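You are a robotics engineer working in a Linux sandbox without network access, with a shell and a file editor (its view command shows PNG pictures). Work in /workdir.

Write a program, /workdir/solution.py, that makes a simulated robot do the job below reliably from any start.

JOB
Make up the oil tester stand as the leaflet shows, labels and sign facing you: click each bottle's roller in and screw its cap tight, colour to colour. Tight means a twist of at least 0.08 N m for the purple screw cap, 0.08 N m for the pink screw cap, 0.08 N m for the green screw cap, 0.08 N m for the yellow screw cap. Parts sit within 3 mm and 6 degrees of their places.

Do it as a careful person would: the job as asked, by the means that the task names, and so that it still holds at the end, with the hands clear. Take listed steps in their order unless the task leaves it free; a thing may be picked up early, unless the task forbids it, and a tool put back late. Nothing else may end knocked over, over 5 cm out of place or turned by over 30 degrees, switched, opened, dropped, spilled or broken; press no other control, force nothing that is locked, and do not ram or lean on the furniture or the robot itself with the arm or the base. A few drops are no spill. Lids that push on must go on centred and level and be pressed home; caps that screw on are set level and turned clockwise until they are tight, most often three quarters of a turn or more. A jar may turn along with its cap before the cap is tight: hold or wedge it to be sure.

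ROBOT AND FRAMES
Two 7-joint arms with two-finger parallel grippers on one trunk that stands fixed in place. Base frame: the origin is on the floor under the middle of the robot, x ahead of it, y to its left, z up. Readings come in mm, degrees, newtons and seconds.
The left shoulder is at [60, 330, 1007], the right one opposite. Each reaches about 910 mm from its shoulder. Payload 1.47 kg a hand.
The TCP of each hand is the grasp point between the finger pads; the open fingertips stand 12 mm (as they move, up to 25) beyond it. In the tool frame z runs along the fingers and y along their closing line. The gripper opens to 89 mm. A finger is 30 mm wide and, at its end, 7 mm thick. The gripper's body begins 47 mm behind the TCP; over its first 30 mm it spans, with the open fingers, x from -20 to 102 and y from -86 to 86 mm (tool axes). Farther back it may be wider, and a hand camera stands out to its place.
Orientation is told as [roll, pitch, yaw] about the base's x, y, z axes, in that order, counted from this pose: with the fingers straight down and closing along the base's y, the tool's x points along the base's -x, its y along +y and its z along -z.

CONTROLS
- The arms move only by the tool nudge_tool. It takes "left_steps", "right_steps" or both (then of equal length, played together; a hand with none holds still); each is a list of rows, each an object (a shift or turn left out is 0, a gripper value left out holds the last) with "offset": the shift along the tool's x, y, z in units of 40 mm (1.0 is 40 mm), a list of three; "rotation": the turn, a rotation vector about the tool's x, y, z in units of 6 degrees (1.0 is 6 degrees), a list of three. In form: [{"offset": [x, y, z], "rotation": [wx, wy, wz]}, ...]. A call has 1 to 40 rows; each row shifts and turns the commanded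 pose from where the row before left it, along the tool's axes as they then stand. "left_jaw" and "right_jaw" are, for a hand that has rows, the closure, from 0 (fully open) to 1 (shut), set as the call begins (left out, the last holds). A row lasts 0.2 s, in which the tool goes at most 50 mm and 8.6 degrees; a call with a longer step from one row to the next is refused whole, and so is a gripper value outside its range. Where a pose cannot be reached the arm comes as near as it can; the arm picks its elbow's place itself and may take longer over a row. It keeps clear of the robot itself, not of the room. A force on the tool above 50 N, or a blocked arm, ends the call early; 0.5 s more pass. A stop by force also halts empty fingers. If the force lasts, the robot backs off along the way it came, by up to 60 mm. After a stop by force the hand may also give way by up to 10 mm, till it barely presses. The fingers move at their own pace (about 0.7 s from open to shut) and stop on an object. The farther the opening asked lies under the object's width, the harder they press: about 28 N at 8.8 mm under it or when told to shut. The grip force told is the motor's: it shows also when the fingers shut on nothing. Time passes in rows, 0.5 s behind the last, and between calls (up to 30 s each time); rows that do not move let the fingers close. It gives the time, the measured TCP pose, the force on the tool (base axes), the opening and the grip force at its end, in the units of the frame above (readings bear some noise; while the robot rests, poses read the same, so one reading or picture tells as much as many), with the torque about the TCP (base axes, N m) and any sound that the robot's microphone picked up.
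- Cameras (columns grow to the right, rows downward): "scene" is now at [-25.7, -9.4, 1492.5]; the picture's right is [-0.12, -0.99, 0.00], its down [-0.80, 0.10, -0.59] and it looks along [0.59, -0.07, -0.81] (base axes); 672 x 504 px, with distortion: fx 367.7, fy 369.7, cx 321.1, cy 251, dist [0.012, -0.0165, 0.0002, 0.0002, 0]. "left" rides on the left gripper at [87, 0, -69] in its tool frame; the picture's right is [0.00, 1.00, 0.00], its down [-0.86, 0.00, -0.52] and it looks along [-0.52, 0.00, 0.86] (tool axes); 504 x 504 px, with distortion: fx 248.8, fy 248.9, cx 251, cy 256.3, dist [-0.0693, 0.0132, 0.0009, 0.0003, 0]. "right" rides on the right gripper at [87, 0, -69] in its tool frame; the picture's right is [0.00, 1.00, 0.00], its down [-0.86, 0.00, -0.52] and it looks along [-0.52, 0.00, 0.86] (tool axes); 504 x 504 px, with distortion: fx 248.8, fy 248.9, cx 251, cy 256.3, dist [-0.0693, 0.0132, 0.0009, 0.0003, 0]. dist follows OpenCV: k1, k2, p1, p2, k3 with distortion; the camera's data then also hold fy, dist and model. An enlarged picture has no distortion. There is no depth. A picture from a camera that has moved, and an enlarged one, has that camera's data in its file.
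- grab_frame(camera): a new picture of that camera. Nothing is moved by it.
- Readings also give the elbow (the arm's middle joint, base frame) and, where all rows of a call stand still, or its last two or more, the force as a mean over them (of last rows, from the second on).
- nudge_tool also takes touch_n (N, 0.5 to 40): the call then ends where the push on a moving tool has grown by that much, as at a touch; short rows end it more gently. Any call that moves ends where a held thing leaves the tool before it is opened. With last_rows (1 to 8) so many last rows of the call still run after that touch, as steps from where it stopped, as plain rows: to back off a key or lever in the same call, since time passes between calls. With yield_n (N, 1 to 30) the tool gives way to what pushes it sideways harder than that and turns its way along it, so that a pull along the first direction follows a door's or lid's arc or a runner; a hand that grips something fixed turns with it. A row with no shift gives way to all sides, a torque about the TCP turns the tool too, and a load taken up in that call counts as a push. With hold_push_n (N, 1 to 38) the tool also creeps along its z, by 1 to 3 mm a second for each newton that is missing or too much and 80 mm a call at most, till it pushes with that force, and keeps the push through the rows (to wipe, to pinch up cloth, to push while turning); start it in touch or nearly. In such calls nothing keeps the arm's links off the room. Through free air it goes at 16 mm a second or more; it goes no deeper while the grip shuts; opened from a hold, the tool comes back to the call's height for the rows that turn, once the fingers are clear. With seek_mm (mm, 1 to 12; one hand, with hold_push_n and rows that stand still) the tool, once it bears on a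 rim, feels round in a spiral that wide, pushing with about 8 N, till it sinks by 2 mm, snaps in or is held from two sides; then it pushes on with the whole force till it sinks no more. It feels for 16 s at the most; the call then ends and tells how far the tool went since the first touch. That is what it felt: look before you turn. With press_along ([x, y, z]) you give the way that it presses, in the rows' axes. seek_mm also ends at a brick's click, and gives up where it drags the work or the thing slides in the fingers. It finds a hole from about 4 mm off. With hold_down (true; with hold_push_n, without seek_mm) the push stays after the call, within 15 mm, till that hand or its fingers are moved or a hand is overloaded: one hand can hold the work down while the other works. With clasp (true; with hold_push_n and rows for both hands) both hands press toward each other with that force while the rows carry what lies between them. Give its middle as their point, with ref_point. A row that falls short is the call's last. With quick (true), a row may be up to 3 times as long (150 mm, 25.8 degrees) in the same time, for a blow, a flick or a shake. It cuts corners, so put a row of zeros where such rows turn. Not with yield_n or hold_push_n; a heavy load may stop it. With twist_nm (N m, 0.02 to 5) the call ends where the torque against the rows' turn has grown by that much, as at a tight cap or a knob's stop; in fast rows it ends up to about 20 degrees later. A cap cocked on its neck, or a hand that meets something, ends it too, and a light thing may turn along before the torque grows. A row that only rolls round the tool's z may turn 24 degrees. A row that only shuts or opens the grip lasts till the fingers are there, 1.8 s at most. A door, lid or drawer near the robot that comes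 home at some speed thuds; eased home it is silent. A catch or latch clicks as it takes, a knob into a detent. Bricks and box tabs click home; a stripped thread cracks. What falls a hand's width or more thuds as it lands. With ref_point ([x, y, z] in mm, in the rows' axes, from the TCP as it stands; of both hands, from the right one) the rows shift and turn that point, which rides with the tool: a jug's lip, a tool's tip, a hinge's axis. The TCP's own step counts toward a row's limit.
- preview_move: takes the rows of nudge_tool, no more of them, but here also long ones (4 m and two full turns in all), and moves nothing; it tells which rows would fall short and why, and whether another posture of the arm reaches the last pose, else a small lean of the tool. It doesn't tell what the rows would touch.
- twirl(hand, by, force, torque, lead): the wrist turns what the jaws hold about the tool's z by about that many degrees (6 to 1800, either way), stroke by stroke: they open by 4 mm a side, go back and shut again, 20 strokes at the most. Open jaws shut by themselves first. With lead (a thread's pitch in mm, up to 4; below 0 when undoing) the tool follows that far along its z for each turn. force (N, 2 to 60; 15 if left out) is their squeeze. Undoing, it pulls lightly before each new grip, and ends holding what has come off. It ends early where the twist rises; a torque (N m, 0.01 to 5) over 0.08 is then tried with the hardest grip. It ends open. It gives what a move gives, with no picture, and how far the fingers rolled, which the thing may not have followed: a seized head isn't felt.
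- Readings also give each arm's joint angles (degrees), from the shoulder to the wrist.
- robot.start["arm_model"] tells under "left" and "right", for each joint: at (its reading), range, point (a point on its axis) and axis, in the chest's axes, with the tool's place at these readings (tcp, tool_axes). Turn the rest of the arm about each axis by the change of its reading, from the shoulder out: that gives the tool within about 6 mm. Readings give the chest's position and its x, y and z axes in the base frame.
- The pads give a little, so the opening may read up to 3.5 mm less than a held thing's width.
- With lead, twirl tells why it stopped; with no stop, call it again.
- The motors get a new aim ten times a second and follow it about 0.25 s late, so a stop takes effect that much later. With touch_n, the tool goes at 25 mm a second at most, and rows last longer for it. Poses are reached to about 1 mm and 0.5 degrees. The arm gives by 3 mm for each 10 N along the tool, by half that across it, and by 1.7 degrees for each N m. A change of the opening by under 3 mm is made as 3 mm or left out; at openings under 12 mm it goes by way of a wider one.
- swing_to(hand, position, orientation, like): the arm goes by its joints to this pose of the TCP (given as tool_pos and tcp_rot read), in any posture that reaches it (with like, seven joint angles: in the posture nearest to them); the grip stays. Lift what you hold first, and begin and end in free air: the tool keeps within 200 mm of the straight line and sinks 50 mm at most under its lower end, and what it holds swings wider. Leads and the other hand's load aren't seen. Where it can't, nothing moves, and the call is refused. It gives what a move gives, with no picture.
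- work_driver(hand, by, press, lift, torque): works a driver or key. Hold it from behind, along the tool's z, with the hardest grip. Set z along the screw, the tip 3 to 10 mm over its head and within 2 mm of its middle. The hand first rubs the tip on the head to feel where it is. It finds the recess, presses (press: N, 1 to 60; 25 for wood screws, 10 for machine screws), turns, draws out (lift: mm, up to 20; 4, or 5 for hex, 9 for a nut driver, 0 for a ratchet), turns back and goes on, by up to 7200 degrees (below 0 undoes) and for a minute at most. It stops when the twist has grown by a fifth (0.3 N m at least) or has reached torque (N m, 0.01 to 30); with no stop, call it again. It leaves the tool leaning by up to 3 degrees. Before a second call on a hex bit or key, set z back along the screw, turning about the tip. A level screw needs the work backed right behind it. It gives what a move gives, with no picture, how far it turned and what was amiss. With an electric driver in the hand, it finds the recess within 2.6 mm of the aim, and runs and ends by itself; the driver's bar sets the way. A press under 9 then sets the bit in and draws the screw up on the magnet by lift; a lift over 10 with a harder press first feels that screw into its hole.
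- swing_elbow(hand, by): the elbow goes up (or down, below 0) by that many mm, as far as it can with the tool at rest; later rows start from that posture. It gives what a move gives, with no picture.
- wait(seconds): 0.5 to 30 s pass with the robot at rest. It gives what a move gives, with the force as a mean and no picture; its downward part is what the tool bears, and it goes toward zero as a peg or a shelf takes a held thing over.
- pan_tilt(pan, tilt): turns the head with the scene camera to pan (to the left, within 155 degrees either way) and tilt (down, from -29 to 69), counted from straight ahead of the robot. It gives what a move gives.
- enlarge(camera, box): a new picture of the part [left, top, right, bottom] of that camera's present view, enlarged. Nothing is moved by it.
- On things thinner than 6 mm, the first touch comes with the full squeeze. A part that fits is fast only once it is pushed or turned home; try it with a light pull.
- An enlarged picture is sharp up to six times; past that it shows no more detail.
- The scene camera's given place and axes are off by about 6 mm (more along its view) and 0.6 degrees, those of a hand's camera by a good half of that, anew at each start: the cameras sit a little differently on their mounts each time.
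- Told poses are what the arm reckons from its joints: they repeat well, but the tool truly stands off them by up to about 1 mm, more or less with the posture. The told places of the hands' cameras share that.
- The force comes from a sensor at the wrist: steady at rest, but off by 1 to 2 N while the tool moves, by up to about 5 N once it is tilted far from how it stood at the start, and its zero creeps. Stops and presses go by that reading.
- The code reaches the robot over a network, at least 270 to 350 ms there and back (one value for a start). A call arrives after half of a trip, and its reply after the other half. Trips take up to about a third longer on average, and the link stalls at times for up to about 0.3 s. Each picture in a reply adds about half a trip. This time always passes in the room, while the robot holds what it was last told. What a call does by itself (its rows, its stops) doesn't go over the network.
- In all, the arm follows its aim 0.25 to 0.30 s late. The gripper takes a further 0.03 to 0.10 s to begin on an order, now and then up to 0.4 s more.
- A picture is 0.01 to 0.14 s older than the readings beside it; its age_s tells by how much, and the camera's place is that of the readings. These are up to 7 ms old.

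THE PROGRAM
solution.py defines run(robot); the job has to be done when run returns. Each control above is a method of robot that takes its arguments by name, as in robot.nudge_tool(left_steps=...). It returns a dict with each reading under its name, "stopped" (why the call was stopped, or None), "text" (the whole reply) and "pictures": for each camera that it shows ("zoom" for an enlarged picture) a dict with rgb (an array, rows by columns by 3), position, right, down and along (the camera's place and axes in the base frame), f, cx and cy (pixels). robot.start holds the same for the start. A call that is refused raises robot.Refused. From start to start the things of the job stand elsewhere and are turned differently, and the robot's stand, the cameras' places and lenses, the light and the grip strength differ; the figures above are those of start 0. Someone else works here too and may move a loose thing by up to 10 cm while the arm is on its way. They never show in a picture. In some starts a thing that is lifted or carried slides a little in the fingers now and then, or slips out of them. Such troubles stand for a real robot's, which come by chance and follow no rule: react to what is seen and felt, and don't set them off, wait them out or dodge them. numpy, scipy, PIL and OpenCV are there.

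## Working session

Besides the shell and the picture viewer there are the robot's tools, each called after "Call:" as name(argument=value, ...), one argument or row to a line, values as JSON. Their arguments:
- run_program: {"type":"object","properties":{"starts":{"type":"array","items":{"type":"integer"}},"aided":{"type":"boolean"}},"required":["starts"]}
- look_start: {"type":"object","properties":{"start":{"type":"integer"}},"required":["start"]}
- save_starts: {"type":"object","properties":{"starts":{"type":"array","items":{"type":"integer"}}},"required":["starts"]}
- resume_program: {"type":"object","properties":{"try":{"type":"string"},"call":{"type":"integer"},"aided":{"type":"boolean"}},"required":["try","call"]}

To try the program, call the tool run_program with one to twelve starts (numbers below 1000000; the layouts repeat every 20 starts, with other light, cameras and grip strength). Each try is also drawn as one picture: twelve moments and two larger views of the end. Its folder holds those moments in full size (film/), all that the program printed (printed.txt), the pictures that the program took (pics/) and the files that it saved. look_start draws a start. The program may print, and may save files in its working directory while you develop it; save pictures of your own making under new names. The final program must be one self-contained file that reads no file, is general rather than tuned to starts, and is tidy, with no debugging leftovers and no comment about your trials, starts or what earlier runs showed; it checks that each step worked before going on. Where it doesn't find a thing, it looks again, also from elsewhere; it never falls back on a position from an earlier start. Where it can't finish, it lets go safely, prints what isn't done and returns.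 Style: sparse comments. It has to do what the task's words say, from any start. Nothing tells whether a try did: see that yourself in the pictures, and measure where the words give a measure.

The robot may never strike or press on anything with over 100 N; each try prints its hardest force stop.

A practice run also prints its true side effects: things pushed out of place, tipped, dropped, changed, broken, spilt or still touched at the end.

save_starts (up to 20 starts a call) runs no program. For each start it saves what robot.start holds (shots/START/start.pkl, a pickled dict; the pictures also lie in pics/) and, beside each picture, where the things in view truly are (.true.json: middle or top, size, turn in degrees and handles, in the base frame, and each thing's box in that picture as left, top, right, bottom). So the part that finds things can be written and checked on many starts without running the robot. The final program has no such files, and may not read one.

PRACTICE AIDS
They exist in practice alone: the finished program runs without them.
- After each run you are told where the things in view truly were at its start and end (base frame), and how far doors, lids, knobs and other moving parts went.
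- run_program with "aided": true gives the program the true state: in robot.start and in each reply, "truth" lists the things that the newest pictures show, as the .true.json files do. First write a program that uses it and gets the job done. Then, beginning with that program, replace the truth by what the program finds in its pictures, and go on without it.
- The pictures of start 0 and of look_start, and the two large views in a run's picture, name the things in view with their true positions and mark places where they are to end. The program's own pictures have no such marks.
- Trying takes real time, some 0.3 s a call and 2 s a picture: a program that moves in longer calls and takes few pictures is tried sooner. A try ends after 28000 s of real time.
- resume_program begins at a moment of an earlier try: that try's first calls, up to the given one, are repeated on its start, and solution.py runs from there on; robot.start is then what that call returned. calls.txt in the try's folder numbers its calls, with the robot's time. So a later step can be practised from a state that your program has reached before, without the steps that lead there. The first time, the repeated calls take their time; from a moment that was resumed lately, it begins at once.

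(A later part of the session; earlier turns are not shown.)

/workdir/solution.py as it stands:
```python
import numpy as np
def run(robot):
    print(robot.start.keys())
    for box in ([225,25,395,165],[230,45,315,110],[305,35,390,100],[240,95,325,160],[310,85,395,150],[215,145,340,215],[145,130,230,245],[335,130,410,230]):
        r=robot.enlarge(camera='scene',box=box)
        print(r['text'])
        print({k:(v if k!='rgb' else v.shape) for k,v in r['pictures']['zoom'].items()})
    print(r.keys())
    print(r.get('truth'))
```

Call:
run_program(
  starts=[0],
  aided=true,
)

```text
start 0: the program ran to its end; ended at 5 s after 8 calls; force stops 0; side effects: none; picture: runs/003_start0/film.png
truly, at the start (base frame, mm): calm blend bottle middle [732.0, -200.0, 787.0], turned -76.0 degrees; love blend bottle middle [735.0, -275.0, 787.0], turned -112.0 degrees; luck blend bottle middle [732.0, 220.0, 787.0], turned -99.0 degrees; joy blend bottle middle [735.0, 295.0, 787.0], turned -63.0 degrees; oil sign middle [809.0, 255.0, 813.0], turned -90.0 degrees; scent strip holder middle [802.0, -235.0, 788.0], turned 0.0 degrees; purple roller middle [602.0, 225.0, 764.0], turned 0.0 degrees; purple screw cap middle [665.0, -270.0, 766.0], turned 0.0 degrees; pink roller middle [602.0, -260.0, 764.0], turned 0.0 degrees; pink screw cap middle [665.0, 220.0, 766.0], turned 0.0 degrees; green roller middle [602.0, -205.0, 764.0], turned 0.0 degrees; green screw cap middle [665.0, 290.0, 766.0], turned 0.0 degrees; yellow roller middle [602.0, 280.0, 764.0], turned 0.0 degrees; yellow screw cap middle [665.0, -200.0, 766.0], turned 0.0 degrees; door middle [0.0, -672.0, 999.0], turned to 0.0 degrees (shut 0.0, open 100.0)
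truly, at the end (base frame, mm): calm blend bottle middle [732.0, -200.0, 787.0], turned -76.0 degrees; love blend bottle middle [735.0, -275.0, 787.0], turned -112.0 degrees; luck blend bottle middle [732.0, 220.0, 787.0], turned -99.0 degrees; joy blend bottle middle [735.0, 295.0, 787.0], turned -63.0 degrees; oil sign middle [809.0, 255.0, 813.0], turned -90.0 degrees; scent strip holder middle [802.0, -235.0, 788.0], turned 0.0 degrees; purple roller middle [602.0, 225.0, 764.0], turned 0.0 degrees; purple screw cap middle [665.0, -270.0, 766.0], turned 0.0 degrees; pink roller middle [602.0, -260.0, 764.0], turned 0.0 degrees; pink screw cap middle [665.0, 220.0, 766.0], turned 0.0 degrees; green roller middle [602.0, -205.0, 764.0], turned 0.0 degrees; green screw cap middle [665.0, 290.0, 766.0], turned 0.0 degrees; yellow roller middle [602.0, 280.0, 764.0], turned 0.0 degrees; yellow screw cap middle [665.0, -200.0, 766.0], turned 0.0 degrees; door middle [0.0, -672.0, 999.0], turned to 0.0 degrees (shut 0.0, open 100.0)
truly, parts that move: door turns from 0 (shut) to 100 (open) degrees: 0 at the start, 0 to 0 on the way, 0 at the end
5,  0.    ]), 'down': array([-0.8002,  0.0989, -0.5915]), 'along': array([ 0.587 , -0.0725, -0.8063]), 'f': 1870.5, 'cx': 74.5, 'cy': 611.7, 'age_s': 0.042, 'rgb': (506, 672, 3)}
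dict_keys(['stopped', 'text', '5.09 times; it has an f, cx and cy of its own', 'truth', 'pictures'])
[{'name': 'calm blend bottle', 'centre': [732.0, -200.0, 787.0], 'size': [26.0, 26.0, 76.0], 'yaw': -76.0, 'tilt': 0, 'foot_top_z': [749.0, 825.0]}, {'name': 'love blend bottle', 'centre': [735.0, -275.0, 787.0], 'size': [26.0, 26.0, 76.0], 'yaw': -112.0, 'tilt': 0, 'foot_top_z': [749.0, 825.0]}, {'name': 'luck blend bottle', 'centre': [732.0, 220.0, 787.0], 'size': [26.0, 26.0, 76.0], 'yaw': -99.0, 'tilt': 0, 'foot_top_z': [749.0, 825.0]}, {'name': 'joy blend bottle', 'centre': [735.0, 295.0, 787.0], 'size': [26.0, 26.0, 76.0], 'yaw': -63.0, 'tilt': 0, 'foot_top_z': [749.0, 825.0]}, {'name': 'oil sign', 'centre': [809.0, 255.0, 813.0], 'size': [120.0, 2.0, 125.0], 'yaw': -90.0, 'tilt': 0, 'foot_top_z': [751.0, 876.0]}, {'name': 'scent strip holder', 'centre': [802.0, -235.0, 788.0], 'size': [30.0, 30.0, 79.0], 'yaw': 0.0, 'tilt': 0, 'foot_top_z': [749.0, 828.0]}, {'name': 'purple roller', 'centre': [602.0, 225.0, 764.0], 'size': [15.0, 15.0, 23.0], 'yaw': 0.0, 'tilt': 0, 'foot_top_z': [753.0, 776.0]}, {'name': 'purple screw cap', 'centre': [665.0, -270.0, 766.0], 'size': [23.0, 23.0, 34.0], 'yaw': 0.0, 'tilt': 0, 'foot_top_z': [749.0, 782.0]}, {'name': 'pink roller', 'centre': [602.0, -260.0, 764.0], 'size': [15.0, 15.0, 23.0], 'yaw': 0.0, 'tilt': 0, 'foot_top_z': [753.0, 776.0]}, {'name': 'pink screw cap', 'centre': [665.0, 220.0, 766.0], 'size': [23.0, 23.0, 34.0], 'yaw': 0.0, 'tilt': 0, 'foot_top_z': [749.0, 782.0]}, {'name': 'green roller', 'centre': [602.0, -205.0, 764.0], 'size': [15.0, 15.0, 23.0], 'yaw': 0.0, 'tilt': 0, 'foot_top_z': [753.0, 776.0]}, {'name': 'green screw cap', 'centre': [665.0, 290.0, 766.0], 'size': [23.0, 23.0, 34.0], 'yaw': 0.0, 'tilt': 0, 'foot_top_z':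 [749.0, 782.0]}, {'name': 'yellow roller', 'centre': [602.0, 280.0, 764.0], 'size': [15.0, 15.0, 23.0], 'yaw': 0.0, 'tilt': 0, 'foot_top_z': [753.0, 776.0]}, {'name': 'yellow screw cap', 'centre': [665.0, -200.0, 766.0], 'size': [23.0, 23.0, 34.0], 'yaw': 0.0, 'tilt': 0, 'foot_top_z': [749.0, 782.0]}, {'name': 'door', 'centre': [0.0, -672.0, 999.0], 'handles': [[-272.0, -592.0, 978.0]], 'moves': 'turns', 'axis': [0.0, 0.0, -1.0], 'pivot': [392.0, -648.0, 1000.0], 'now': 0.0, 'shut_open': [0.0, 100.0]}]
```

```bash
cd /workdir; ls -R runs/003_start0; cat runs/003_start0/printed.txt | head -20; cat runs/003_start0/calls.txt
```

```text
runs/003_start0:
calls.txt
film
film.png
pics
printed.txt
solution.py

runs/003_start0/film:
00_0s.png
01_0s.png
02_0s.png
03_0s.png
04_0s.png
05_0s.png
06_5s.png
07_5s.png
08_5s.png
09_5s.png
10_5s.png
11_5s.png

runs/003_start0/pics:
000_left.json
000_left.png
000_right.json
000_right.png
000_scene.json
000_scene.png
001_zoom.json
001_zoom.png
002_zoom.json
002_zoom.png
003_zoom.json
003_zoom.png
004_zoom.json
004_zoom.png
005_zoom.json
005_zoom.png
006_zoom.json
006_zoom.png
007_zoom.json
007_zoom.png
008_zoom.json
008_zoom.png
dict_keys(['stopped', 'text', 't', 'left_tool_pos', 'left_tcp_rot', 'left_force', 'left_torque', 'left_gripper_width', 'left_grip_force', 'left_joint angles', 'left_elbow', 'right_tool_pos', 'right_tcp_rot', 'right_force', 'right_torque', 'right_gripper_width', 'right_grip_force', 'right_joint angles', 'right_elbow', 'chest position', 'chest axes', 'head pan, tilt', 'truth', 'pictures', 'arm_model'])
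3.64 times; it has an f, cx and cy of its own
{'position': array([ -25.7,   -9.4, 1492.5]), 'right': array([-0.1226, -0.9925,  0.    ]), 'down': array([-0.8002,  0.0989, -0.5915]), 'along': array([ 0.587 , -0.0725, -0.8063]), 'f': 1338.4, 'cx': 376.4, 'cy': 816.6, 'age_s': 0.047, 'rgb': (506, 672, 3)}
7.84 times; it has an f, cx and cy of its own
{'position': array([ -25.7,   -9.4, 1492.5]), 'right': array([-0.1226, -0.9925,  0.    ]), 'down': array([-0.8002,  0.0989, -0.5915]), 'along': array([ 0.587 , -0.0725, -0.8063]), 'f': 2881.7, 'cx': 716.3, 'cy': 1602.9, 'age_s': 0.04, 'rgb': (506, 672, 3)}
7.84 times; it has an f, cx and cy of its own
{'position': array([ -25.7,   -9.4, 1492.5]), 'right': array([-0.1226, -0.9925,  0.    ]), 'down': array([-0.8002,  0.0989, -0.5915]), 'along': array([ 0.587 , -0.0725, -0.8063]), 'f': 2881.7, 'cx': 129.6, 'cy': 1680.3, 'age_s': 0.033, 'rgb': (506, 672, 3)}
7.84 times; it has an f, cx and cy of its own
{'position': array([ -25.7,   -9.4, 1492.5]), 'right': array([-0.1226, -0.9925,  0.    ]), 'down': array([-0.8002,  0.0989, -0.5915]), 'along': array([ 0.587 , -0.0725, -0.8063]), 'f': 2881.7, 'cx': 638.2, 'cy': 1214.4, 'age_s': 0.025, 'rgb': (506, 672, 3)}
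7.84 times; it has an f, cx and cy of its own
{'position': array([ -25.7,   -9.4, 1492.5]), 'right': array([-0.1226, -0.9925,  0.    ]), 'down': array([-0.8002,  0.0989, -0.5915]), 'along': array([ 0.587 , -0.0725, -0.8063]), 'f': 2881.7, 'cx': 90.1, 'cy': 1291.8, 'age_s': 0.038, 'rgb': (506, 672, 3)}
5.38 times; it has an f, cx and cy of its own
{'position': array([ -25.7,   -9.4, 1492.5]), 'right': array([-0.1226, -0.9925,  0.    ]), 'down': array([-0.8002,  0.0989, -0.5915]), 'along': array([ 0.587 , -0.0725, -0.8063]), 'f': 1978.2, 'cx': 570.2, 'cy': 632.4, 'age_s': 0.041, 'rgb': (506, 672, 3)}
4.43 times; it has an f, cx and cy of its own
{'position': array([ -25.7,   -9.4, 1492.5]), 'right': array([-0.1226, -0.9925,  0.    ]), 'down': array([-0.8002,  0.0989, -0.5915]), 'along': array([ 0.587 , -0.0725, -0.8063]), 'f': 1627.2, 'cx': 926.3, 'cy': 531.7, 'age_s': 0.043, 'rgb': (506, 672, 3)}
5.09 times; it has an f, cx and cy of its own
{'position': array([ -25.7,   -9.4, 1492.5]), 'right': array([-0.1226, -0.9925,  0.    ]), 'down': array([-0.8002,  0.0989, -0.5915]), 'along': array([ 0.587 , -0.0725, -0.8063]), 'f': 1870.5, 'cx': 74.5, 'cy': 611.7, 'age_s': 0.042, 'rgb': (506, 672, 3)}
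dict_keys(['stopped', 'text', '5.09 times; it has an f, cx and cy of its own', 'truth', 'pictures'])
[{'name': 'calm blend bottle', 'centre': [732.0, -200.0, 787.0], 'size': [26.0, 26.0, 76.0], 'yaw': -76.0, 'tilt': 0, 'foot_top_z': [749.0, 825.0]}, {'name': 'love blend bottle', 'centre': [735.0, -275.0, 787.0], 'size': [26.0, 26.0, 76.0], 'yaw': -112.0, 'tilt': 0, 'foot_top_z': [749.0, 825.0]}, {'name': 'luck blend bottle', 'centre': [732.0, 220.0, 787.0], 'size': [26.0, 26.0, 76.0], 'yaw': -99.0, 'tilt': 0, 'foot_top_z': [749.0, 825.0]}, {'name': 'joy blend bottle', 'centre': [735.0, 295.0, 787.0], 'size': [26.0, 26.0, 76.0], 'yaw': -63.0, 'tilt': 0, 'foot_top_z': [749.0, 825.0]}, {'name': 'oil sign', 'centre': [809.0, 255.0, 813.0], 'size': [120.0, 2.0, 125.0], 'yaw': -90.0, 'tilt': 0, 'foot_top_z': [751.0, 876.0]}, {'name': 'scent strip holder', 'centre': [802.0, -235.0, 788.0], 'size': [30.0, 30.0, 79.0], 'yaw': 0.0, 'tilt': 0, 'foot_top_z': [749.0, 828.0]}, {'name': 'purple roller', 'centre': [602.0, 225.0, 764.0], 'size': [15.0, 15.0, 23.0], 'yaw': 0.0, 'tilt': 0, 'foot_top_z': [753.0, 776.0]}, {'name': 'purple screw cap', 'centre': [665.0, -270.0, 766.0], 'size': [23.0, 23.0, 34.0], 'yaw': 0.0, 'tilt': 0, 'foot_top_z': [749.0, 782.0]}, {'name': 'pink roller', 'centre': [602.0, -260.0, 764.0], 'size': [15.0, 15.0, 23.0], 'yaw': 0.0, 'tilt': 0, 'foot_top_z': [753.0, 776.0]}, {'name': 'pink screw cap', 'centre': [665.0, 220.0, 766.0], 'size': [23.0, 23.0, 34.0], 'yaw': 0.0, 'tilt': 0, 'foot_top_z': [749.0, 782.0]}, {'name': 'green roller', 'centre': [602.0, -205.0, 764.0], 'size': [15.0, 15.0, 23.0], 'yaw': 0.0, 'tilt': 0, 'foot_top_z': [753.0, 776.0]}, {'name': 'green screw cap', 'centre': [665.0, 290.0, 766.0], 'size': [23.0, 23.0, 34.0], 'yaw': 0.0, 'tilt': 0, 'foot_top_z':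 [749.0, 782.0]}, {'name': 'yellow roller', 'centre': [602.0, 280.0, 764.0], 'size': [15.0, 15.0, 23.0], 'yaw': 0.0, 'tilt': 0, 'foot_top_z': [753.0, 776.0]}, {'name': 'yellow screw cap', 'centre': [665.0, -200.0, 766.0], 'size': [23.0, 23.0, 34.0], 'yaw': 0.0, 'tilt': 0, 'foot_top_z': [749.0, 782.0]}, {'name': 'door', 'centre': [0.0, -672.0, 999.0], 'handles': [[-272.0, -592.0, 978.0]], 'moves': 'turns', 'axis': [0.0, 0.0, -1.0], 'pivot': [392.0, -648.0, 1000.0], 'now': 0.0, 'shut_open': [0.0, 100.0]}]
1 0.2 s enlarge
2 0.8 s enlarge
3 1.4 s enlarge
4 1.9 s enlarge
5 2.5 s enlarge
6 3.1 s enlarge
7 3.6 s enlarge
8 4.2 s enlarge
```

View /workdir/runs/003_start0/film.png

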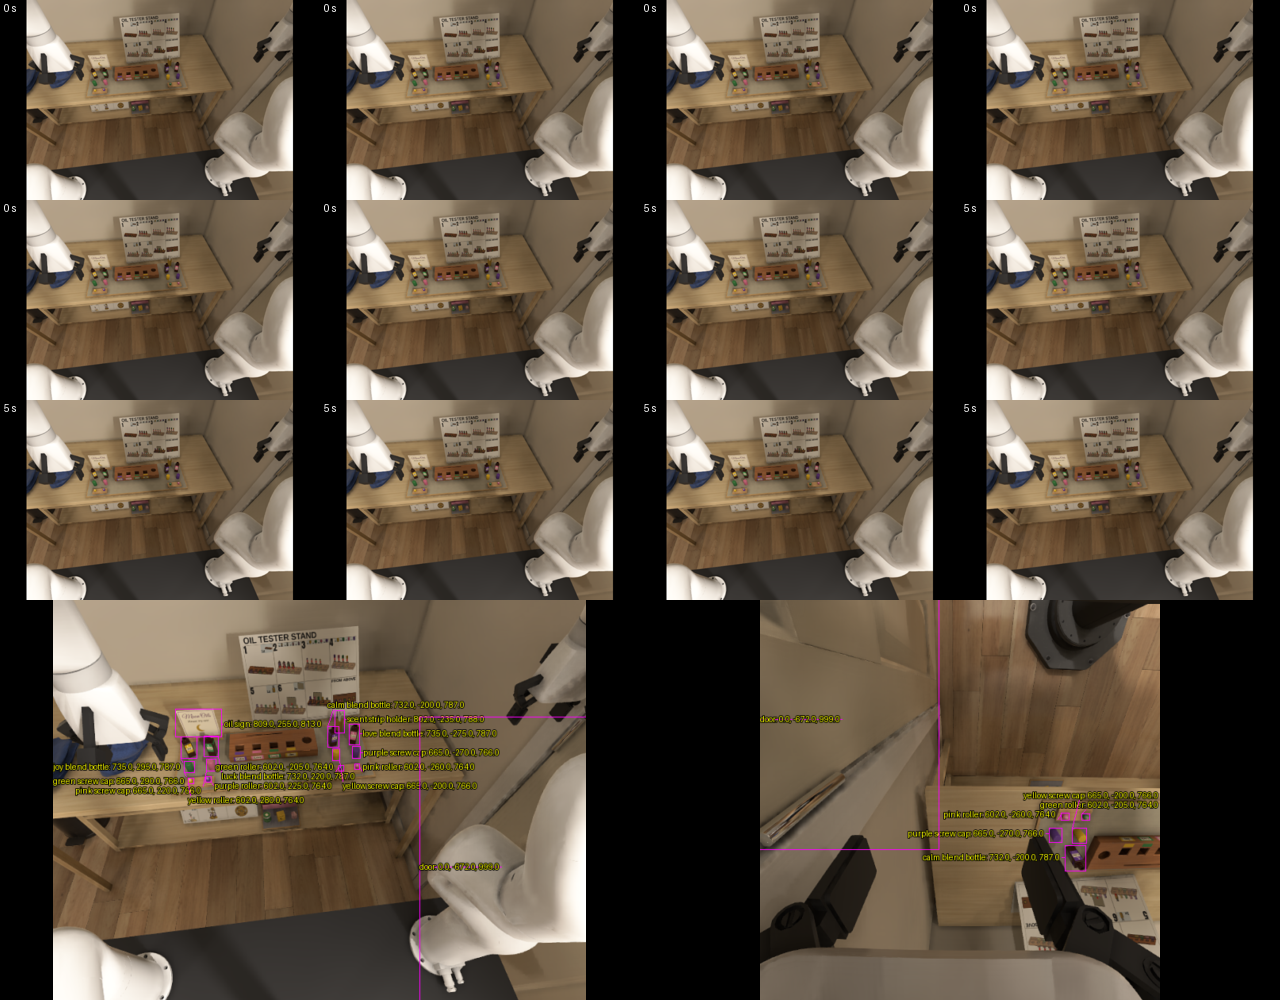

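```bash
cd /workdir; cat > mont.py <<'EOF'
import sys,cv2,numpy as np
def mont(files,out,cols=2,scale=1.0,label=True):
    ims=[cv2.imread(f) if isinstance(f,str) else f for f in files]
    h=max(i.shape[0] for i in ims); w=max(i.shape[1] for i in ims)
    rows=(len(ims)+cols-1)//cols
    M=np.zeros((rows*h,cols*w,3),np.uint8)
    for k,i in enumerate(ims):
        i=i.copy()
        if label and isinstance(files[k],str): cv2.putText(i,files[k].split('/')[-1][:-4],(4,14),0,0.45,(0,255,255),1)
        M[(k//cols)*h:(k//cols)*h+i.shape[0],(k%cols)*w:(k%cols)*w+i.shape[1]]=i
    if scale!=1: M=cv2.resize(M,None,fx=scale,fy=scale,interpolation=cv2.INTER_AREA if scale<1 else cv2.INTER_CUBIC)
    cv2.imwrite(out,M)
if __name__=='__main__':
    mont(sys.argv[4:],sys.argv[1],int(sys.argv[2]),float(sys.argv[3]))
EOF
python3 mont.py pics/a.png 2 1 runs/003_start0/pics/00[2-5]_zoom.png; python3 mont.py pics/b.png 2 1 runs/003_start0/pics/00[1678]_zoom.png
```

```text
(no output)
```

View /workdir/pics/a.png

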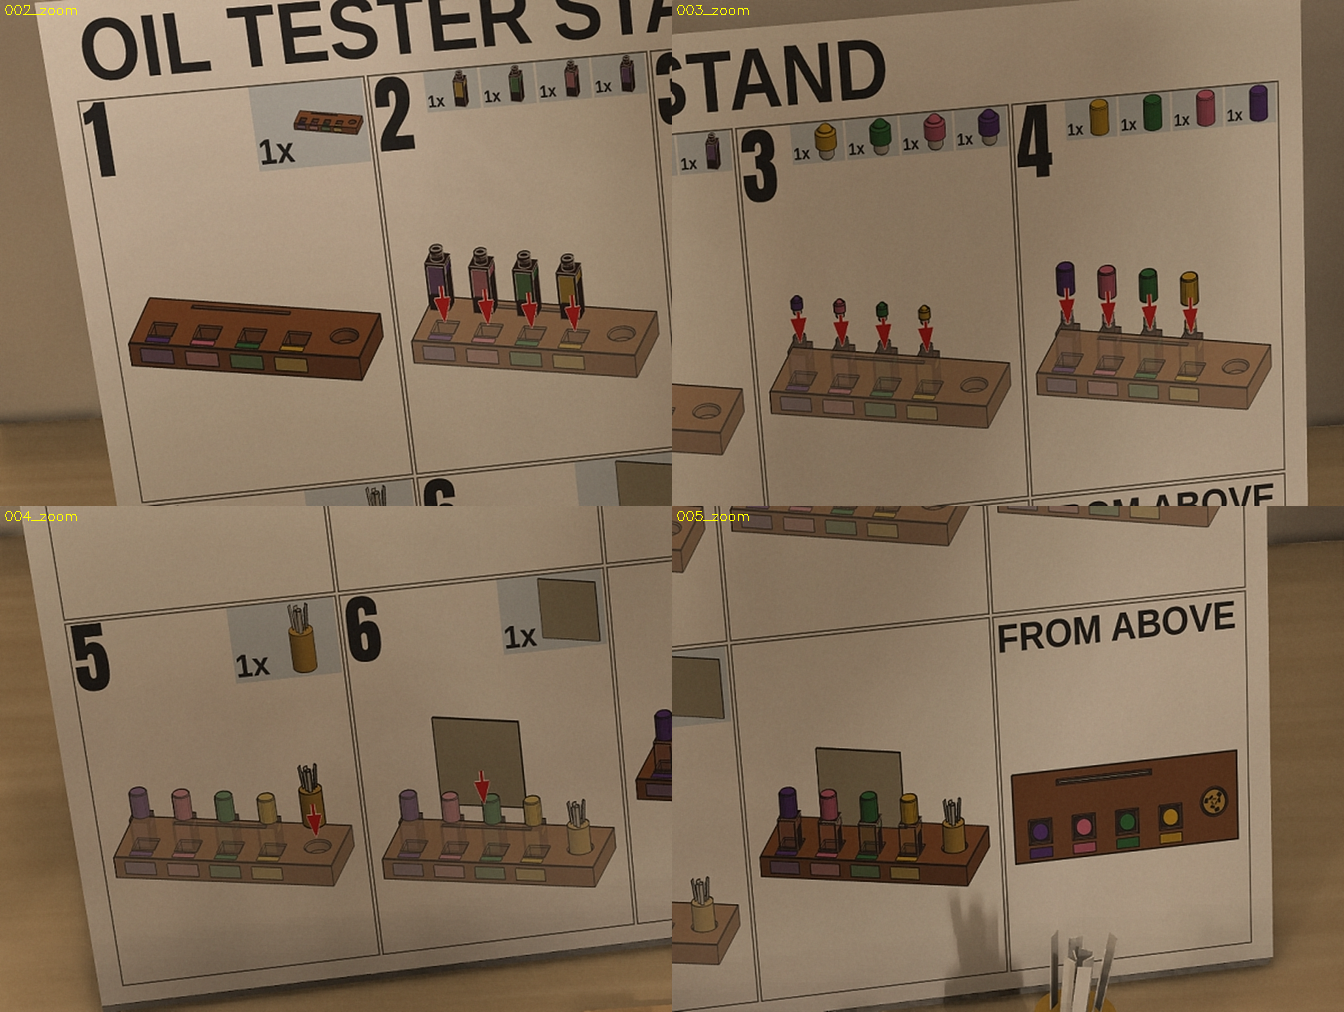

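View /workdir/pics/b.png

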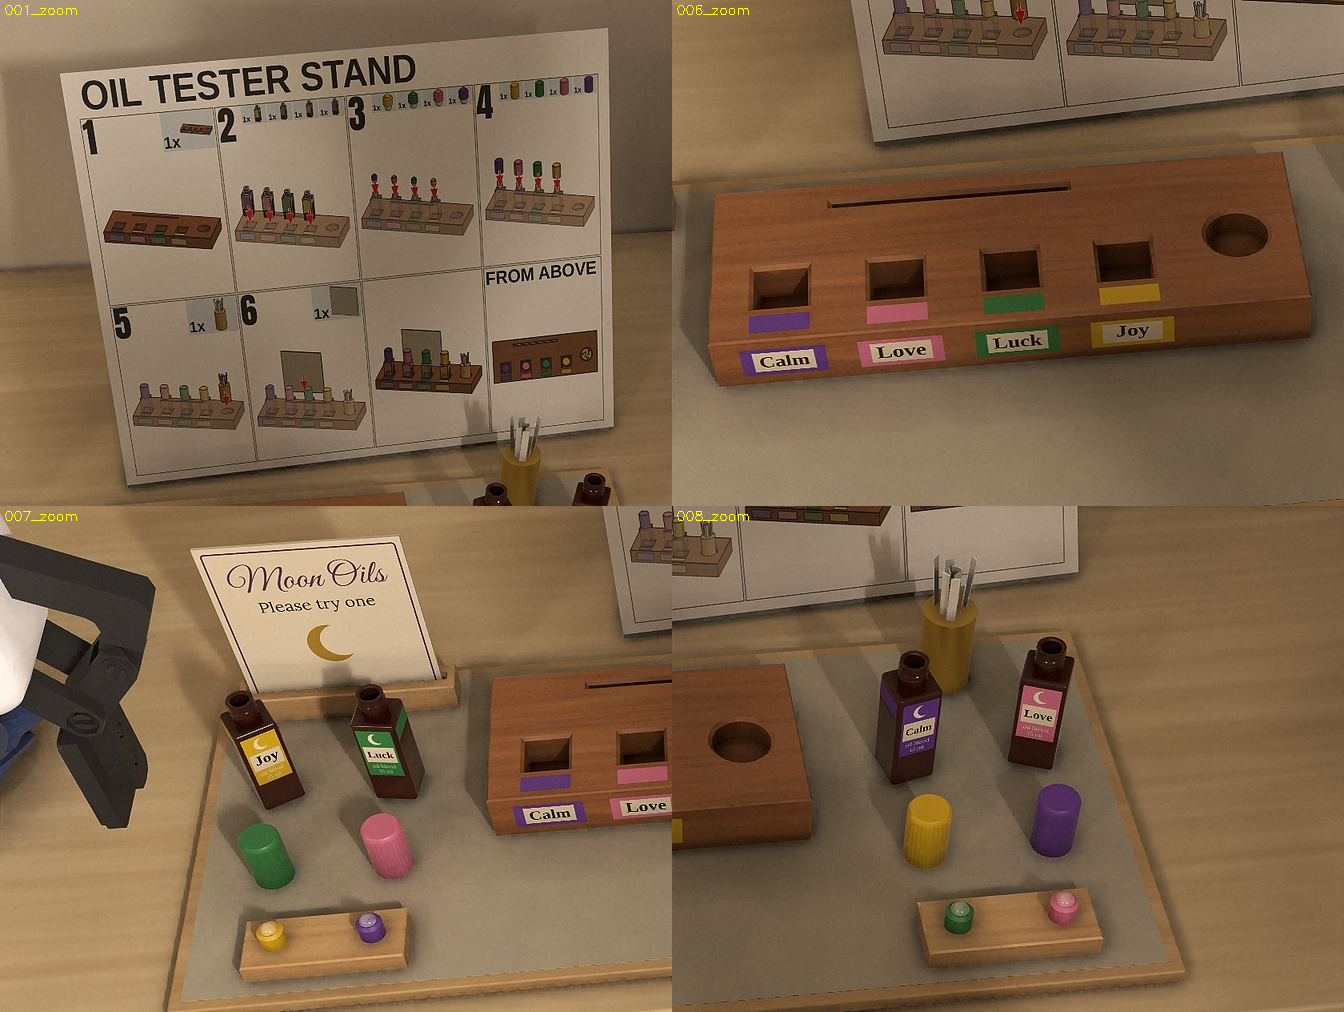

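```bash
cd /workdir; python3 -c "
import json,pickle
seen={}
for s in range(20):
    for c in ['scene','left','right']:
        for t in json.load(open(f'shots/{s}/pics/000_{c}.true.json'))['things']:
            if t['name'] not in seen: seen[t['name']]=t; 
for n in seen:
    if 'stand' in n or 'board' in n or 'shirt' in n: print(seen[n])
print(list(seen))
"
python3 - <<'EOF'
import json,numpy as np
c=json.load(open('/workdir/runs/003_start0/pics/006_zoom.json'));print(c)
def bp(u,v,z):
    d=np.array(c['right'])*(u-c['cx'])/c['f']+np.array(c['down'])*(v-c['cy'])/c['f']+np.array(c['along'])
    p=np.array(c['position']);return (p+d*(z-p[2])/d[2]).round(1)
for n,(u,v) in dict(bl=(716,194),br=(1283,152),fr=(1311,295),fl=(708,344),s1=(780,288),s2=(896,279),s3=(1011,269),s4=(1125,260),hole=(1235,234),slotl=(828,204),slotr=(1071,186),s1a=(749,270),s1b=(810,265),s1c=(810,307),s1d=(749,312)).items():
    print(n,bp(u-672,v,779))
EOF
```

```text
{'name': 'oil work board', 'centre': [702.0, 10.0, 753.0], 'size': [660.0, 270.0, 27.0], 'yaw': -90.0, 'tilt': 0, 'foot_top_z': [740.0, 767.0], 'box': [221, 217, 452, 295]}
{'name': 'tester stand', 'centre': [737.0, 10.0, 764.0], 'size': [300.0, 110.0, 30.0], 'yaw': -90.0, 'tilt': 0, 'foot_top_z': [749.0, 779.0], 'box': [288, 223, 387, 259]}
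{'name': 'moon t-shirt', 'centre': [785.0, 531.0, 775.0], 'corners': [[769.0, 653.0, 745.0], [671.0, 561.0, 743.0], [837.0, 445.0, 800.0], [882.0, 529.0, 772.0]], 'top_z': 843.0, 'own_corners': [[810.0, 471.0, 741.0], [763.0, 522.0, 741.0], [797.0, 635.0, 742.0], [825.0, 555.0, 741.0]], 'lies_open': 0.17, 'neck': [806.0, 547.0, 817.0], 'box': [100, 204, 170, 263]}
['calm blend bottle', 'love blend bottle', 'luck blend bottle', 'joy blend bottle', 'oil sign', 'scent strip holder', 'purple roller', 'purple screw cap', 'pink roller', 'pink screw cap', 'green roller', 'green screw cap', 'yellow roller', 'yellow screw cap', 'door', 'oil work board', 'tester stand', 'moon t-shirt']
{'position': [-25.7, -9.4, 1492.5], 'right': [-0.1226, -0.9925, 0.0], 'down': [-0.8002, 0.0989, -0.5915], 'along': [0.587, -0.0725, -0.8063], 'f': 1978.2, 'cx': 570.2, 'cy': 632.4, 'age_s': 0.041}
bl [816.4 169.8 779. ]
br [ 812.9 -135.4  779. ]
fr [ 701.8 -134.7  779. ]
fl [704.3 170.  779. ]
s1 [740.2 134.8 779. ]
s2 [739.5  75.7 779. ]
s3 [739.6  16.5 779. ]
s4 [739.1 -42.6 779. ]
hole [ 751.6 -101.6  779. ]
slotl [801.2 110.4 779. ]
slotr [799.5 -18.9 779. ]
s1a [755.5 150.9 779. ]
s1b [755.4 119.7 779. ]
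s1c [724.4 119.5 779. ]
s1d [724.6 150.2 779. ]
```

```bash
cd /workdir; mkdir -p dev; cat > dev/kin.py <<'EOF'
import numpy as np
from scipy.spatial.transform import Rotation as Rot
R0=np.diag([-1.,1,-1])
def rpy2R(r): return Rot.from_euler('xyz',r,degrees=True).as_matrix()@R0
def R2rpy(R): return Rot.from_matrix(R@R0).as_euler('xyz',degrees=True)
EOF
python3 - <<'EOF'
import sys; sys.path.insert(0,'/workdir/dev')
from kin import *
import pickle,cv2
np.set_printoptions(precision=2,suppress=True,linewidth=200)
ims=[]
for s in range(20):
    st=pickle.load(open(f'/workdir/shots/{s}/start.pkl','rb'))
    out=[]
    for h in ['left','right']:
        p=st['pictures'][h];R=rpy2R(st[h+'_tcp_rot'])
        out+= [R.T@(p['position']-st[h+'_tool_pos']), R.T@p['along'],p['f'],p['cx'],p['cy']]
    print(s,*out,st['pictures']['scene']['position'],st['pictures']['scene']['f'])
    ims.append(st['pictures']['left']['rgb'][:,:,::-1])
cv2.imwrite('/workdir/pics/a.png',np.vstack([np.hstack(ims[r*4:r*4+4]) for r in range(2)]))
st=pickle.load(open(f'/workdir/shots/0/start.pkl','rb'))
m=st['arm_model']['left'];P=np.array(m['point']);print(np.linalg.norm(P[3]-P[0]),np.linalg.norm(P[4]-P[3]),P[6]-P[5],np.array(m['tcp'])-P[5])
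EOF
```

```text
0 [ 86.5   0.2 -69.8] [-0.52  0.    0.86] 248.8 251.0 256.3 [ 85.68  -0.3  -69.75] [-0.52  0.    0.86] 248.8 251.0 256.3 [ -25.7   -9.4 1492.5] 367.7
1 [ 86.76   0.44 -69.5 ] [-0.52  0.    0.86] 248.8 251.0 256.3 [ 86.2    0.85 -69.6 ] [-0.52  0.    0.86] 248.8 251.0 256.3 [ -17.3    7.8 1504.1] 304.0
2 [ 86.4  -0.3 -69.8] [-0.52 -0.    0.86] 248.8 251.0 256.3 [ 86.7  -0.8 -69.8] [-0.52 -0.    0.86] 248.8 251.0 256.3 [ -18.1    6.1 1502.7] 316.6
3 [ 86.5  -0.6 -69.6] [-0.52  0.    0.86] 248.8 251.0 256.3 [ 87.3  -0.9 -69.9] [-0.52  0.    0.86] 248.8 251.0 256.3 [ -18.5    6.8 1502.1] 331.3
4 [ 86.5    0.65 -70.  ] [-0.52 -0.    0.86] 248.8 251.0 256.3 [ 85.38   0.25 -70.25] [-0.52  0.    0.86] 248.8 251.0 256.3 [ -15.1   -1.  1500.7] 367.6
5 [ 86.2    0.85 -70.1 ] [-0.52  0.    0.86] 248.8 251.0 256.3 [ 85.5   -0.02 -69.7 ] [-0.52  0.    0.86] 248.8 251.0 256.3 [ -17.4   -3.4 1503.5] 326.8
6 [ 87.28  -0.08 -69.75] [-0.52 -0.    0.86] 248.8 251.0 256.3 [ 87.4    0.45 -69.6 ] [-0.52  0.    0.85] 248.8 251.0 256.3 [ -25.9   15.9 1493.6] 304.8
7 [ 86.2  -0.8 -69.8] [-0.52  0.    0.86] 248.8 251.0 256.3 [ 87.5  -0.8 -69.7] [-0.52  0.    0.86] 248.8 251.0 256.3 [ -13.7    5.  1496.3] 363.5
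8 [ 86.48   0.25 -69.95] [-0.52  0.    0.86] 248.8 251.0 256.3 [ 86.1  -0.1 -69.5] [-0.52  0.    0.86] 248.8 251.0 256.3 [  -7.6    5.7 1522.5] 316.2
9 [ 87.3  -0.1 -69.8] [-0.52 -0.    0.86] 248.8 251.0 256.3 [ 87.7   0.5 -70.1] [-0.52 -0.    0.86] 248.8 251.0 256.3 [ -15.1   -9.3 1508.2] 314.5
10 [ 87.48  -0.15 -69.85] [-0.52 -0.    0.86] 248.8 251.0 256.3 [ 87.72   0.68 -69.55] [-0.52  0.    0.86] 248.8 251.0 256.3 [ -18.3   -2.4 1502. ] 334.0
11 [ 86.2  -0.1 -68.4] [-0.52 -0.    0.86] 248.8 251.0 256.3 [ 87.6    0.45 -69.9 ] [-0.52  0.    0.86] 248.8 251.0 256.3 [ -10.2    2.6 1517.7] 330.6
12 [ 87.    0.1 -69.6] [-0.52 -0.    0.86] 248.8 251.0 256.3 [ 86.9   0.5 -69.7] [-0.52 -0.    0.86] 248.8 251.0 256.3 [ -18.2   -1.6 1502.2] 341.4
13 [ 87.12   0.4  -69.55] [-0.52 -0.    0.86] 248.8 251.0 256.3 [ 86.3   1.  -69.6] [-0.52 -0.    0.86] 248.8 251.0 256.3 [ -17.9   -3.8 1502.7] 303.7
14 [ 87.16   0.23 -69.81] [-0.52  0.    0.86] 248.8 251.0 256.3 [ 86.9    0.75 -69.5 ] [-0.52 -0.    0.86] 248.8 251.0 256.3 [ -15.9   10.6 1507.2] 339.1
15 [ 86.78  -0.65 -69.35] [-0.52 -0.    0.86] 248.8 251.0 256.3 [ 87.4  -0.6 -69.8] [-0.52 -0.    0.86] 248.8 251.0 256.3 [ -15.5  -10.2 1507.8] 355.0
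16 [ 86.98   1.   -70.05] [-0.52 -0.    0.86] 248.8 251.0 256.3 [ 85.9   1.  -69.9] [-0.52 -0.    0.86] 248.8 251.0 256.3 [ -17.3   -0.1 1503.5] 302.4
17 [ 87.32  -0.45 -69.75] [-0.52 -0.    0.86] 248.8 251.0 256.3 [ 87.9    0.05 -69.9 ] [-0.52 -0.    0.86] 248.8 251.0 256.3 [ -17.6    5.3 1503.4] 365.0
18 [ 86.08   0.03 -69.85] [-0.52  0.    0.86] 248.8 251.0 256.3 [ 85.08  -0.78 -69.25] [-0.52  0.    0.86] 248.8 251.0 256.3 [ -17.5    1.8 1503.4] 344.8
19 [ 87.5   -0.02 -69.8 ] [-0.52  0.    0.86] 248.8 251.0 256.3 [ 87.58   0.78 -69.95] [-0.52  0.    0.86] 248.8 251.0 256.3 [ -17.4  -10.1 1504.5] 299.3
297.6782323247704 351.12267087159154 [ 61.  -45.3 -97. ] [  61.   -45.3 -246.8]
```

View /workdir/pics/a.png

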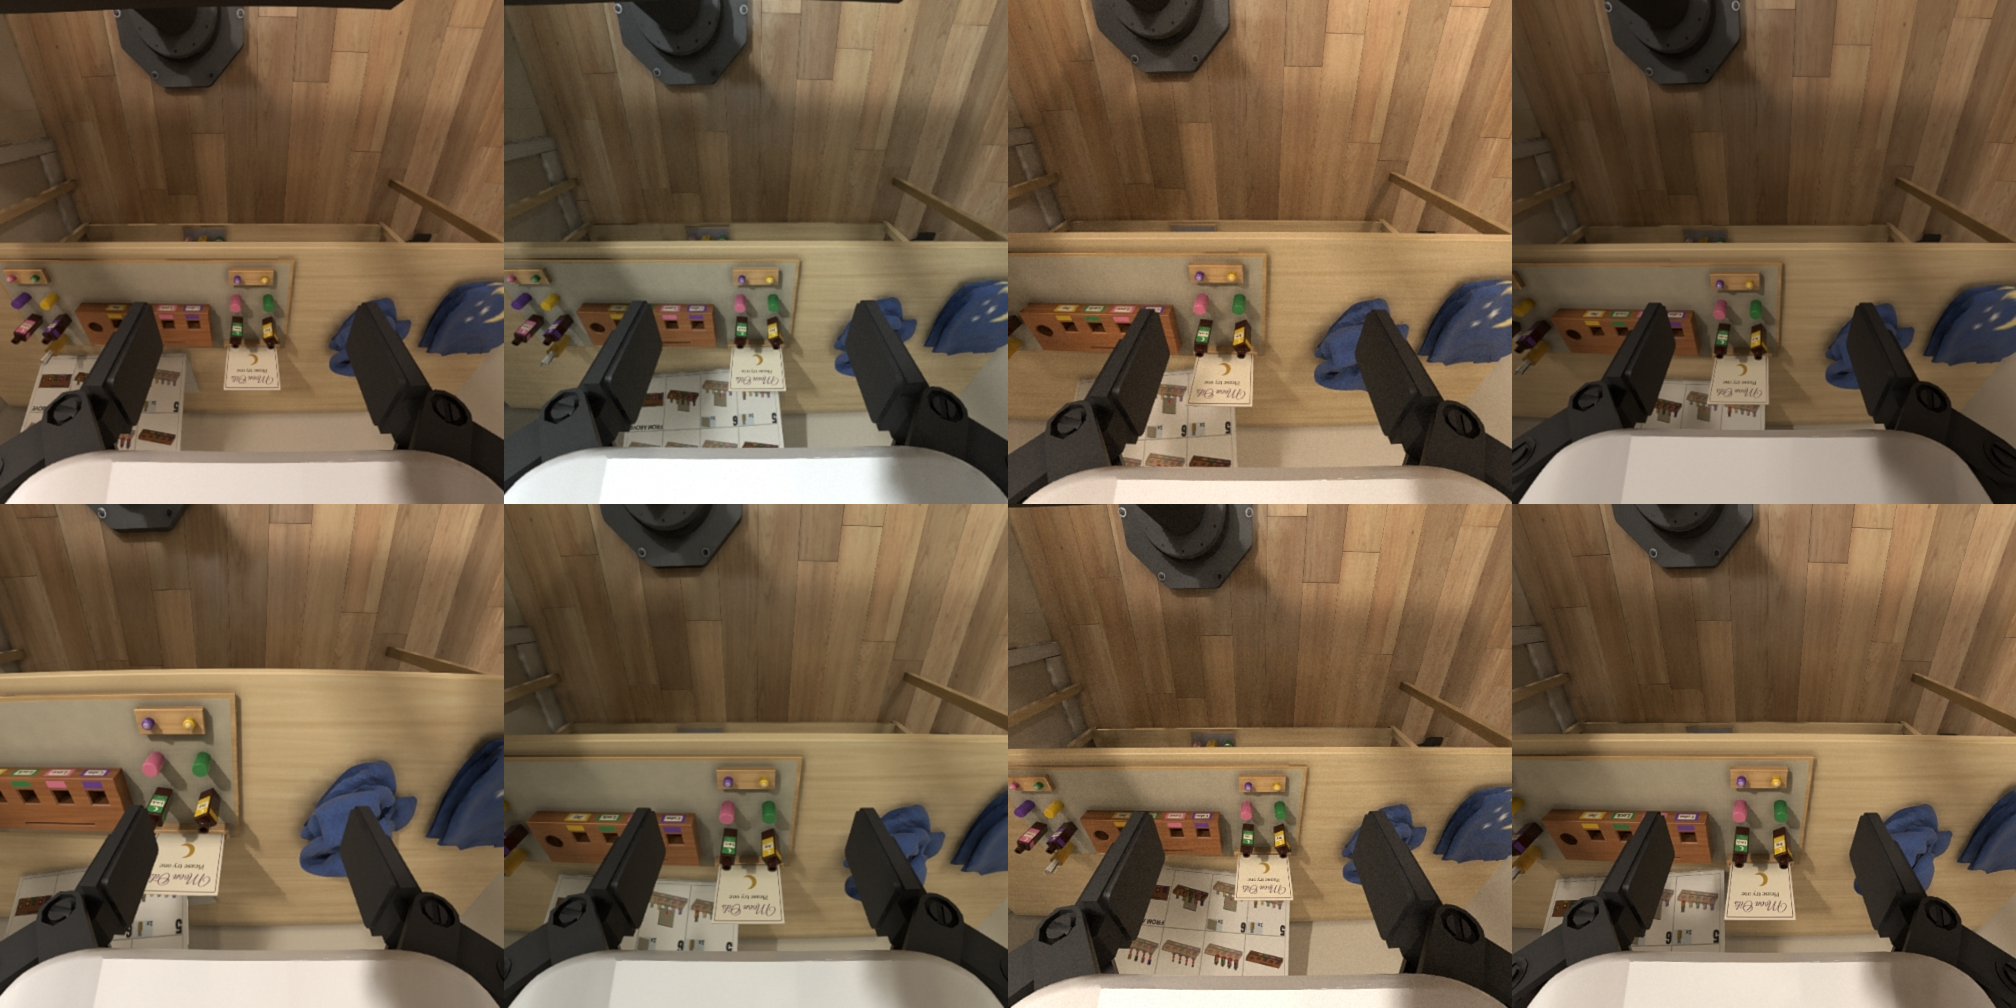

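```bash
cd /workdir; cat > dev/base.py <<'EOF'
import time, pickle
import numpy as np, cv2
from scipy.spatial.transform import Rotation as Rot
np.set_printoptions(precision=2,suppress=True,linewidth=200)
R0=np.diag([-1.,1,-1])
def rpy2R(r): return Rot.from_euler('xyz',r,degrees=True).as_matrix()@R0
def R2rpy(R): return Rot.from_matrix(R@R0).as_euler('xyz',degrees=True)
def rz(a): return Rot.from_euler('z',a,degrees=True).as_matrix()
def ry(a): return Rot.from_euler('y',a,degrees=True).as_matrix()
def rx(a): return Rot.from_euler('x',a,degrees=True).as_matrix()
def rows_between(p0,Ra,p1,Rb,step=45.,turn=8.,n=None):
    w=Rot.from_matrix(Ra.T@Rb).as_rotvec(degrees=True)
    d=np.asarray(p1,float)-p0
    if n is None: n=max(1,int(np.ceil(np.linalg.norm(d)/step)),int(np.ceil(np.linalg.norm(w)/turn)))
    rows=[];R=Ra.copy();dR=Rot.from_rotvec(w/n,degrees=True).as_matrix()
    for i in range(n):
        rows.append({'offset':(R.T@d/n/40).tolist(),'rotation':(w/n/6).tolist()});R=R@dR
    return rows
class Bot:
    def __init__(s,robot):
        s.r=robot;s.last=dict(robot.start);s.log=[]
    def upd(s,r):
        s.last.update(r);return r
    def pose(s,h): return np.array(s.last[h+'_tool_pos'],float),rpy2R(s.last[h+'_tcp_rot'])
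    def go(s,h,way,jaw=None,step=45.,turn=8.,rest=0,verbose=True,**kw):
        p,R=s.pose(h);rows=[]
        for q,Q in way:
            q=p if q is None else np.array(q,float);Q=R if Q is None else Q
            rows+=rows_between(p,R,q,Q,step,turn);p,R=q,Q
        rows+=[{'offset':[0,0,0]}]*rest
        while rows:
            a={h+'_steps':rows[:40]};rows=rows[40:]
            if jaw is not None:a[h+'_jaw']=jaw
            t=time.time();r=s.upd(s.r.nudge_tool(**a,**kw))
        p1,R1=s.pose(h)
        if verbose: print(h,'t',r['t'],'to',p,'err',p1-p,'rot err',Rot.from_matrix(R1@R.T).as_rotvec(degrees=True),'F',r[h+'_force'],'T',r[h+'_torque'],'w',r[h+'_gripper_width'],r[h+'_grip_force'],'q',r[h+'_joint angles'],'stop',r['stopped'],'pics',list(r.get('pictures',{})),'real %.1f'%(time.time()-t),flush=True)
        return r
    def jaw(s,h,j,n=1,**kw):
        r=s.upd(s.r.nudge_tool(**{h+'_steps':[{'offset':[0,0,0]}]*n,h+'_jaw':j},**kw))
        print(h,'jaw',j,'t',r['t'],'w',r[h+'_gripper_width'],r[h+'_grip_force'],'F',r[h+'_force'],r['stopped'],flush=True);return r
    def zoom(s,cam,box,name=None):
        t=time.time();r=s.r.enlarge(camera=cam,box=[int(b) for b in box]);p=r['pictures']['zoom']
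        if name: s.save(name,p,cam)
        return p
    def save(s,name,p,cam=None):
        d=dict(p);d['state']={k:v for k,v in s.last.items() if k not in('pictures','arm_model')};d['cam']=cam
        pickle.dump(d,open(name+'.pkl','wb'))
EOF
cat > dev/e1.py <<'EOF'
def run(robot):
    b=Bot(robot)
    r=b.go('left',[([500,200,1000],rpy2R([0,0,0]))]);print(r['text']);print(r.keys())
    r=b.go('right',[([500,-200,1000],rpy2R([0,0,0]))])
    t=time.time();r=robot.grab_frame(camera='left');print('grab',time.time()-t,r.keys(),r['text'])
    t=time.time();b.zoom('left',[0,200,504,504]);print('zoom',time.time()-t)
    t=time.time();r=robot.wait(seconds=0.5);print('wait',time.time()-t,r.keys(),r['text'])
    for j in (0.3,0.5,0.7,0.8,0.9,1.0,0.0): b.jaw('left',j)
    r=robot.preview_move(left_steps=rows_between(*b.pose('left'),[719,9,840],rpy2R([0,0,0]),n=1));print(r)
    r=robot.preview_move(left_steps=rows_between(*b.pose('left'),[719,67,840],rpy2R([0,0,0]),n=1));print(r)
    r=robot.preview_move(right_steps=rows_between(*b.pose('right'),[719,-49,840],rpy2R([0,0,0]),n=1));print(r)
    b.go('left',[([500,200,1000],rpy2R([0,0,-90])),([500,200,1000],rpy2R([0,0,-179]))])
    b.go('right',[([500,-200,1000],rpy2R([0,0,90])),([500,-200,1000],rpy2R([0,0,179]))])
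EOF
cat dev/base.py dev/e1.py > solution.py
```

```text
(no output)
```

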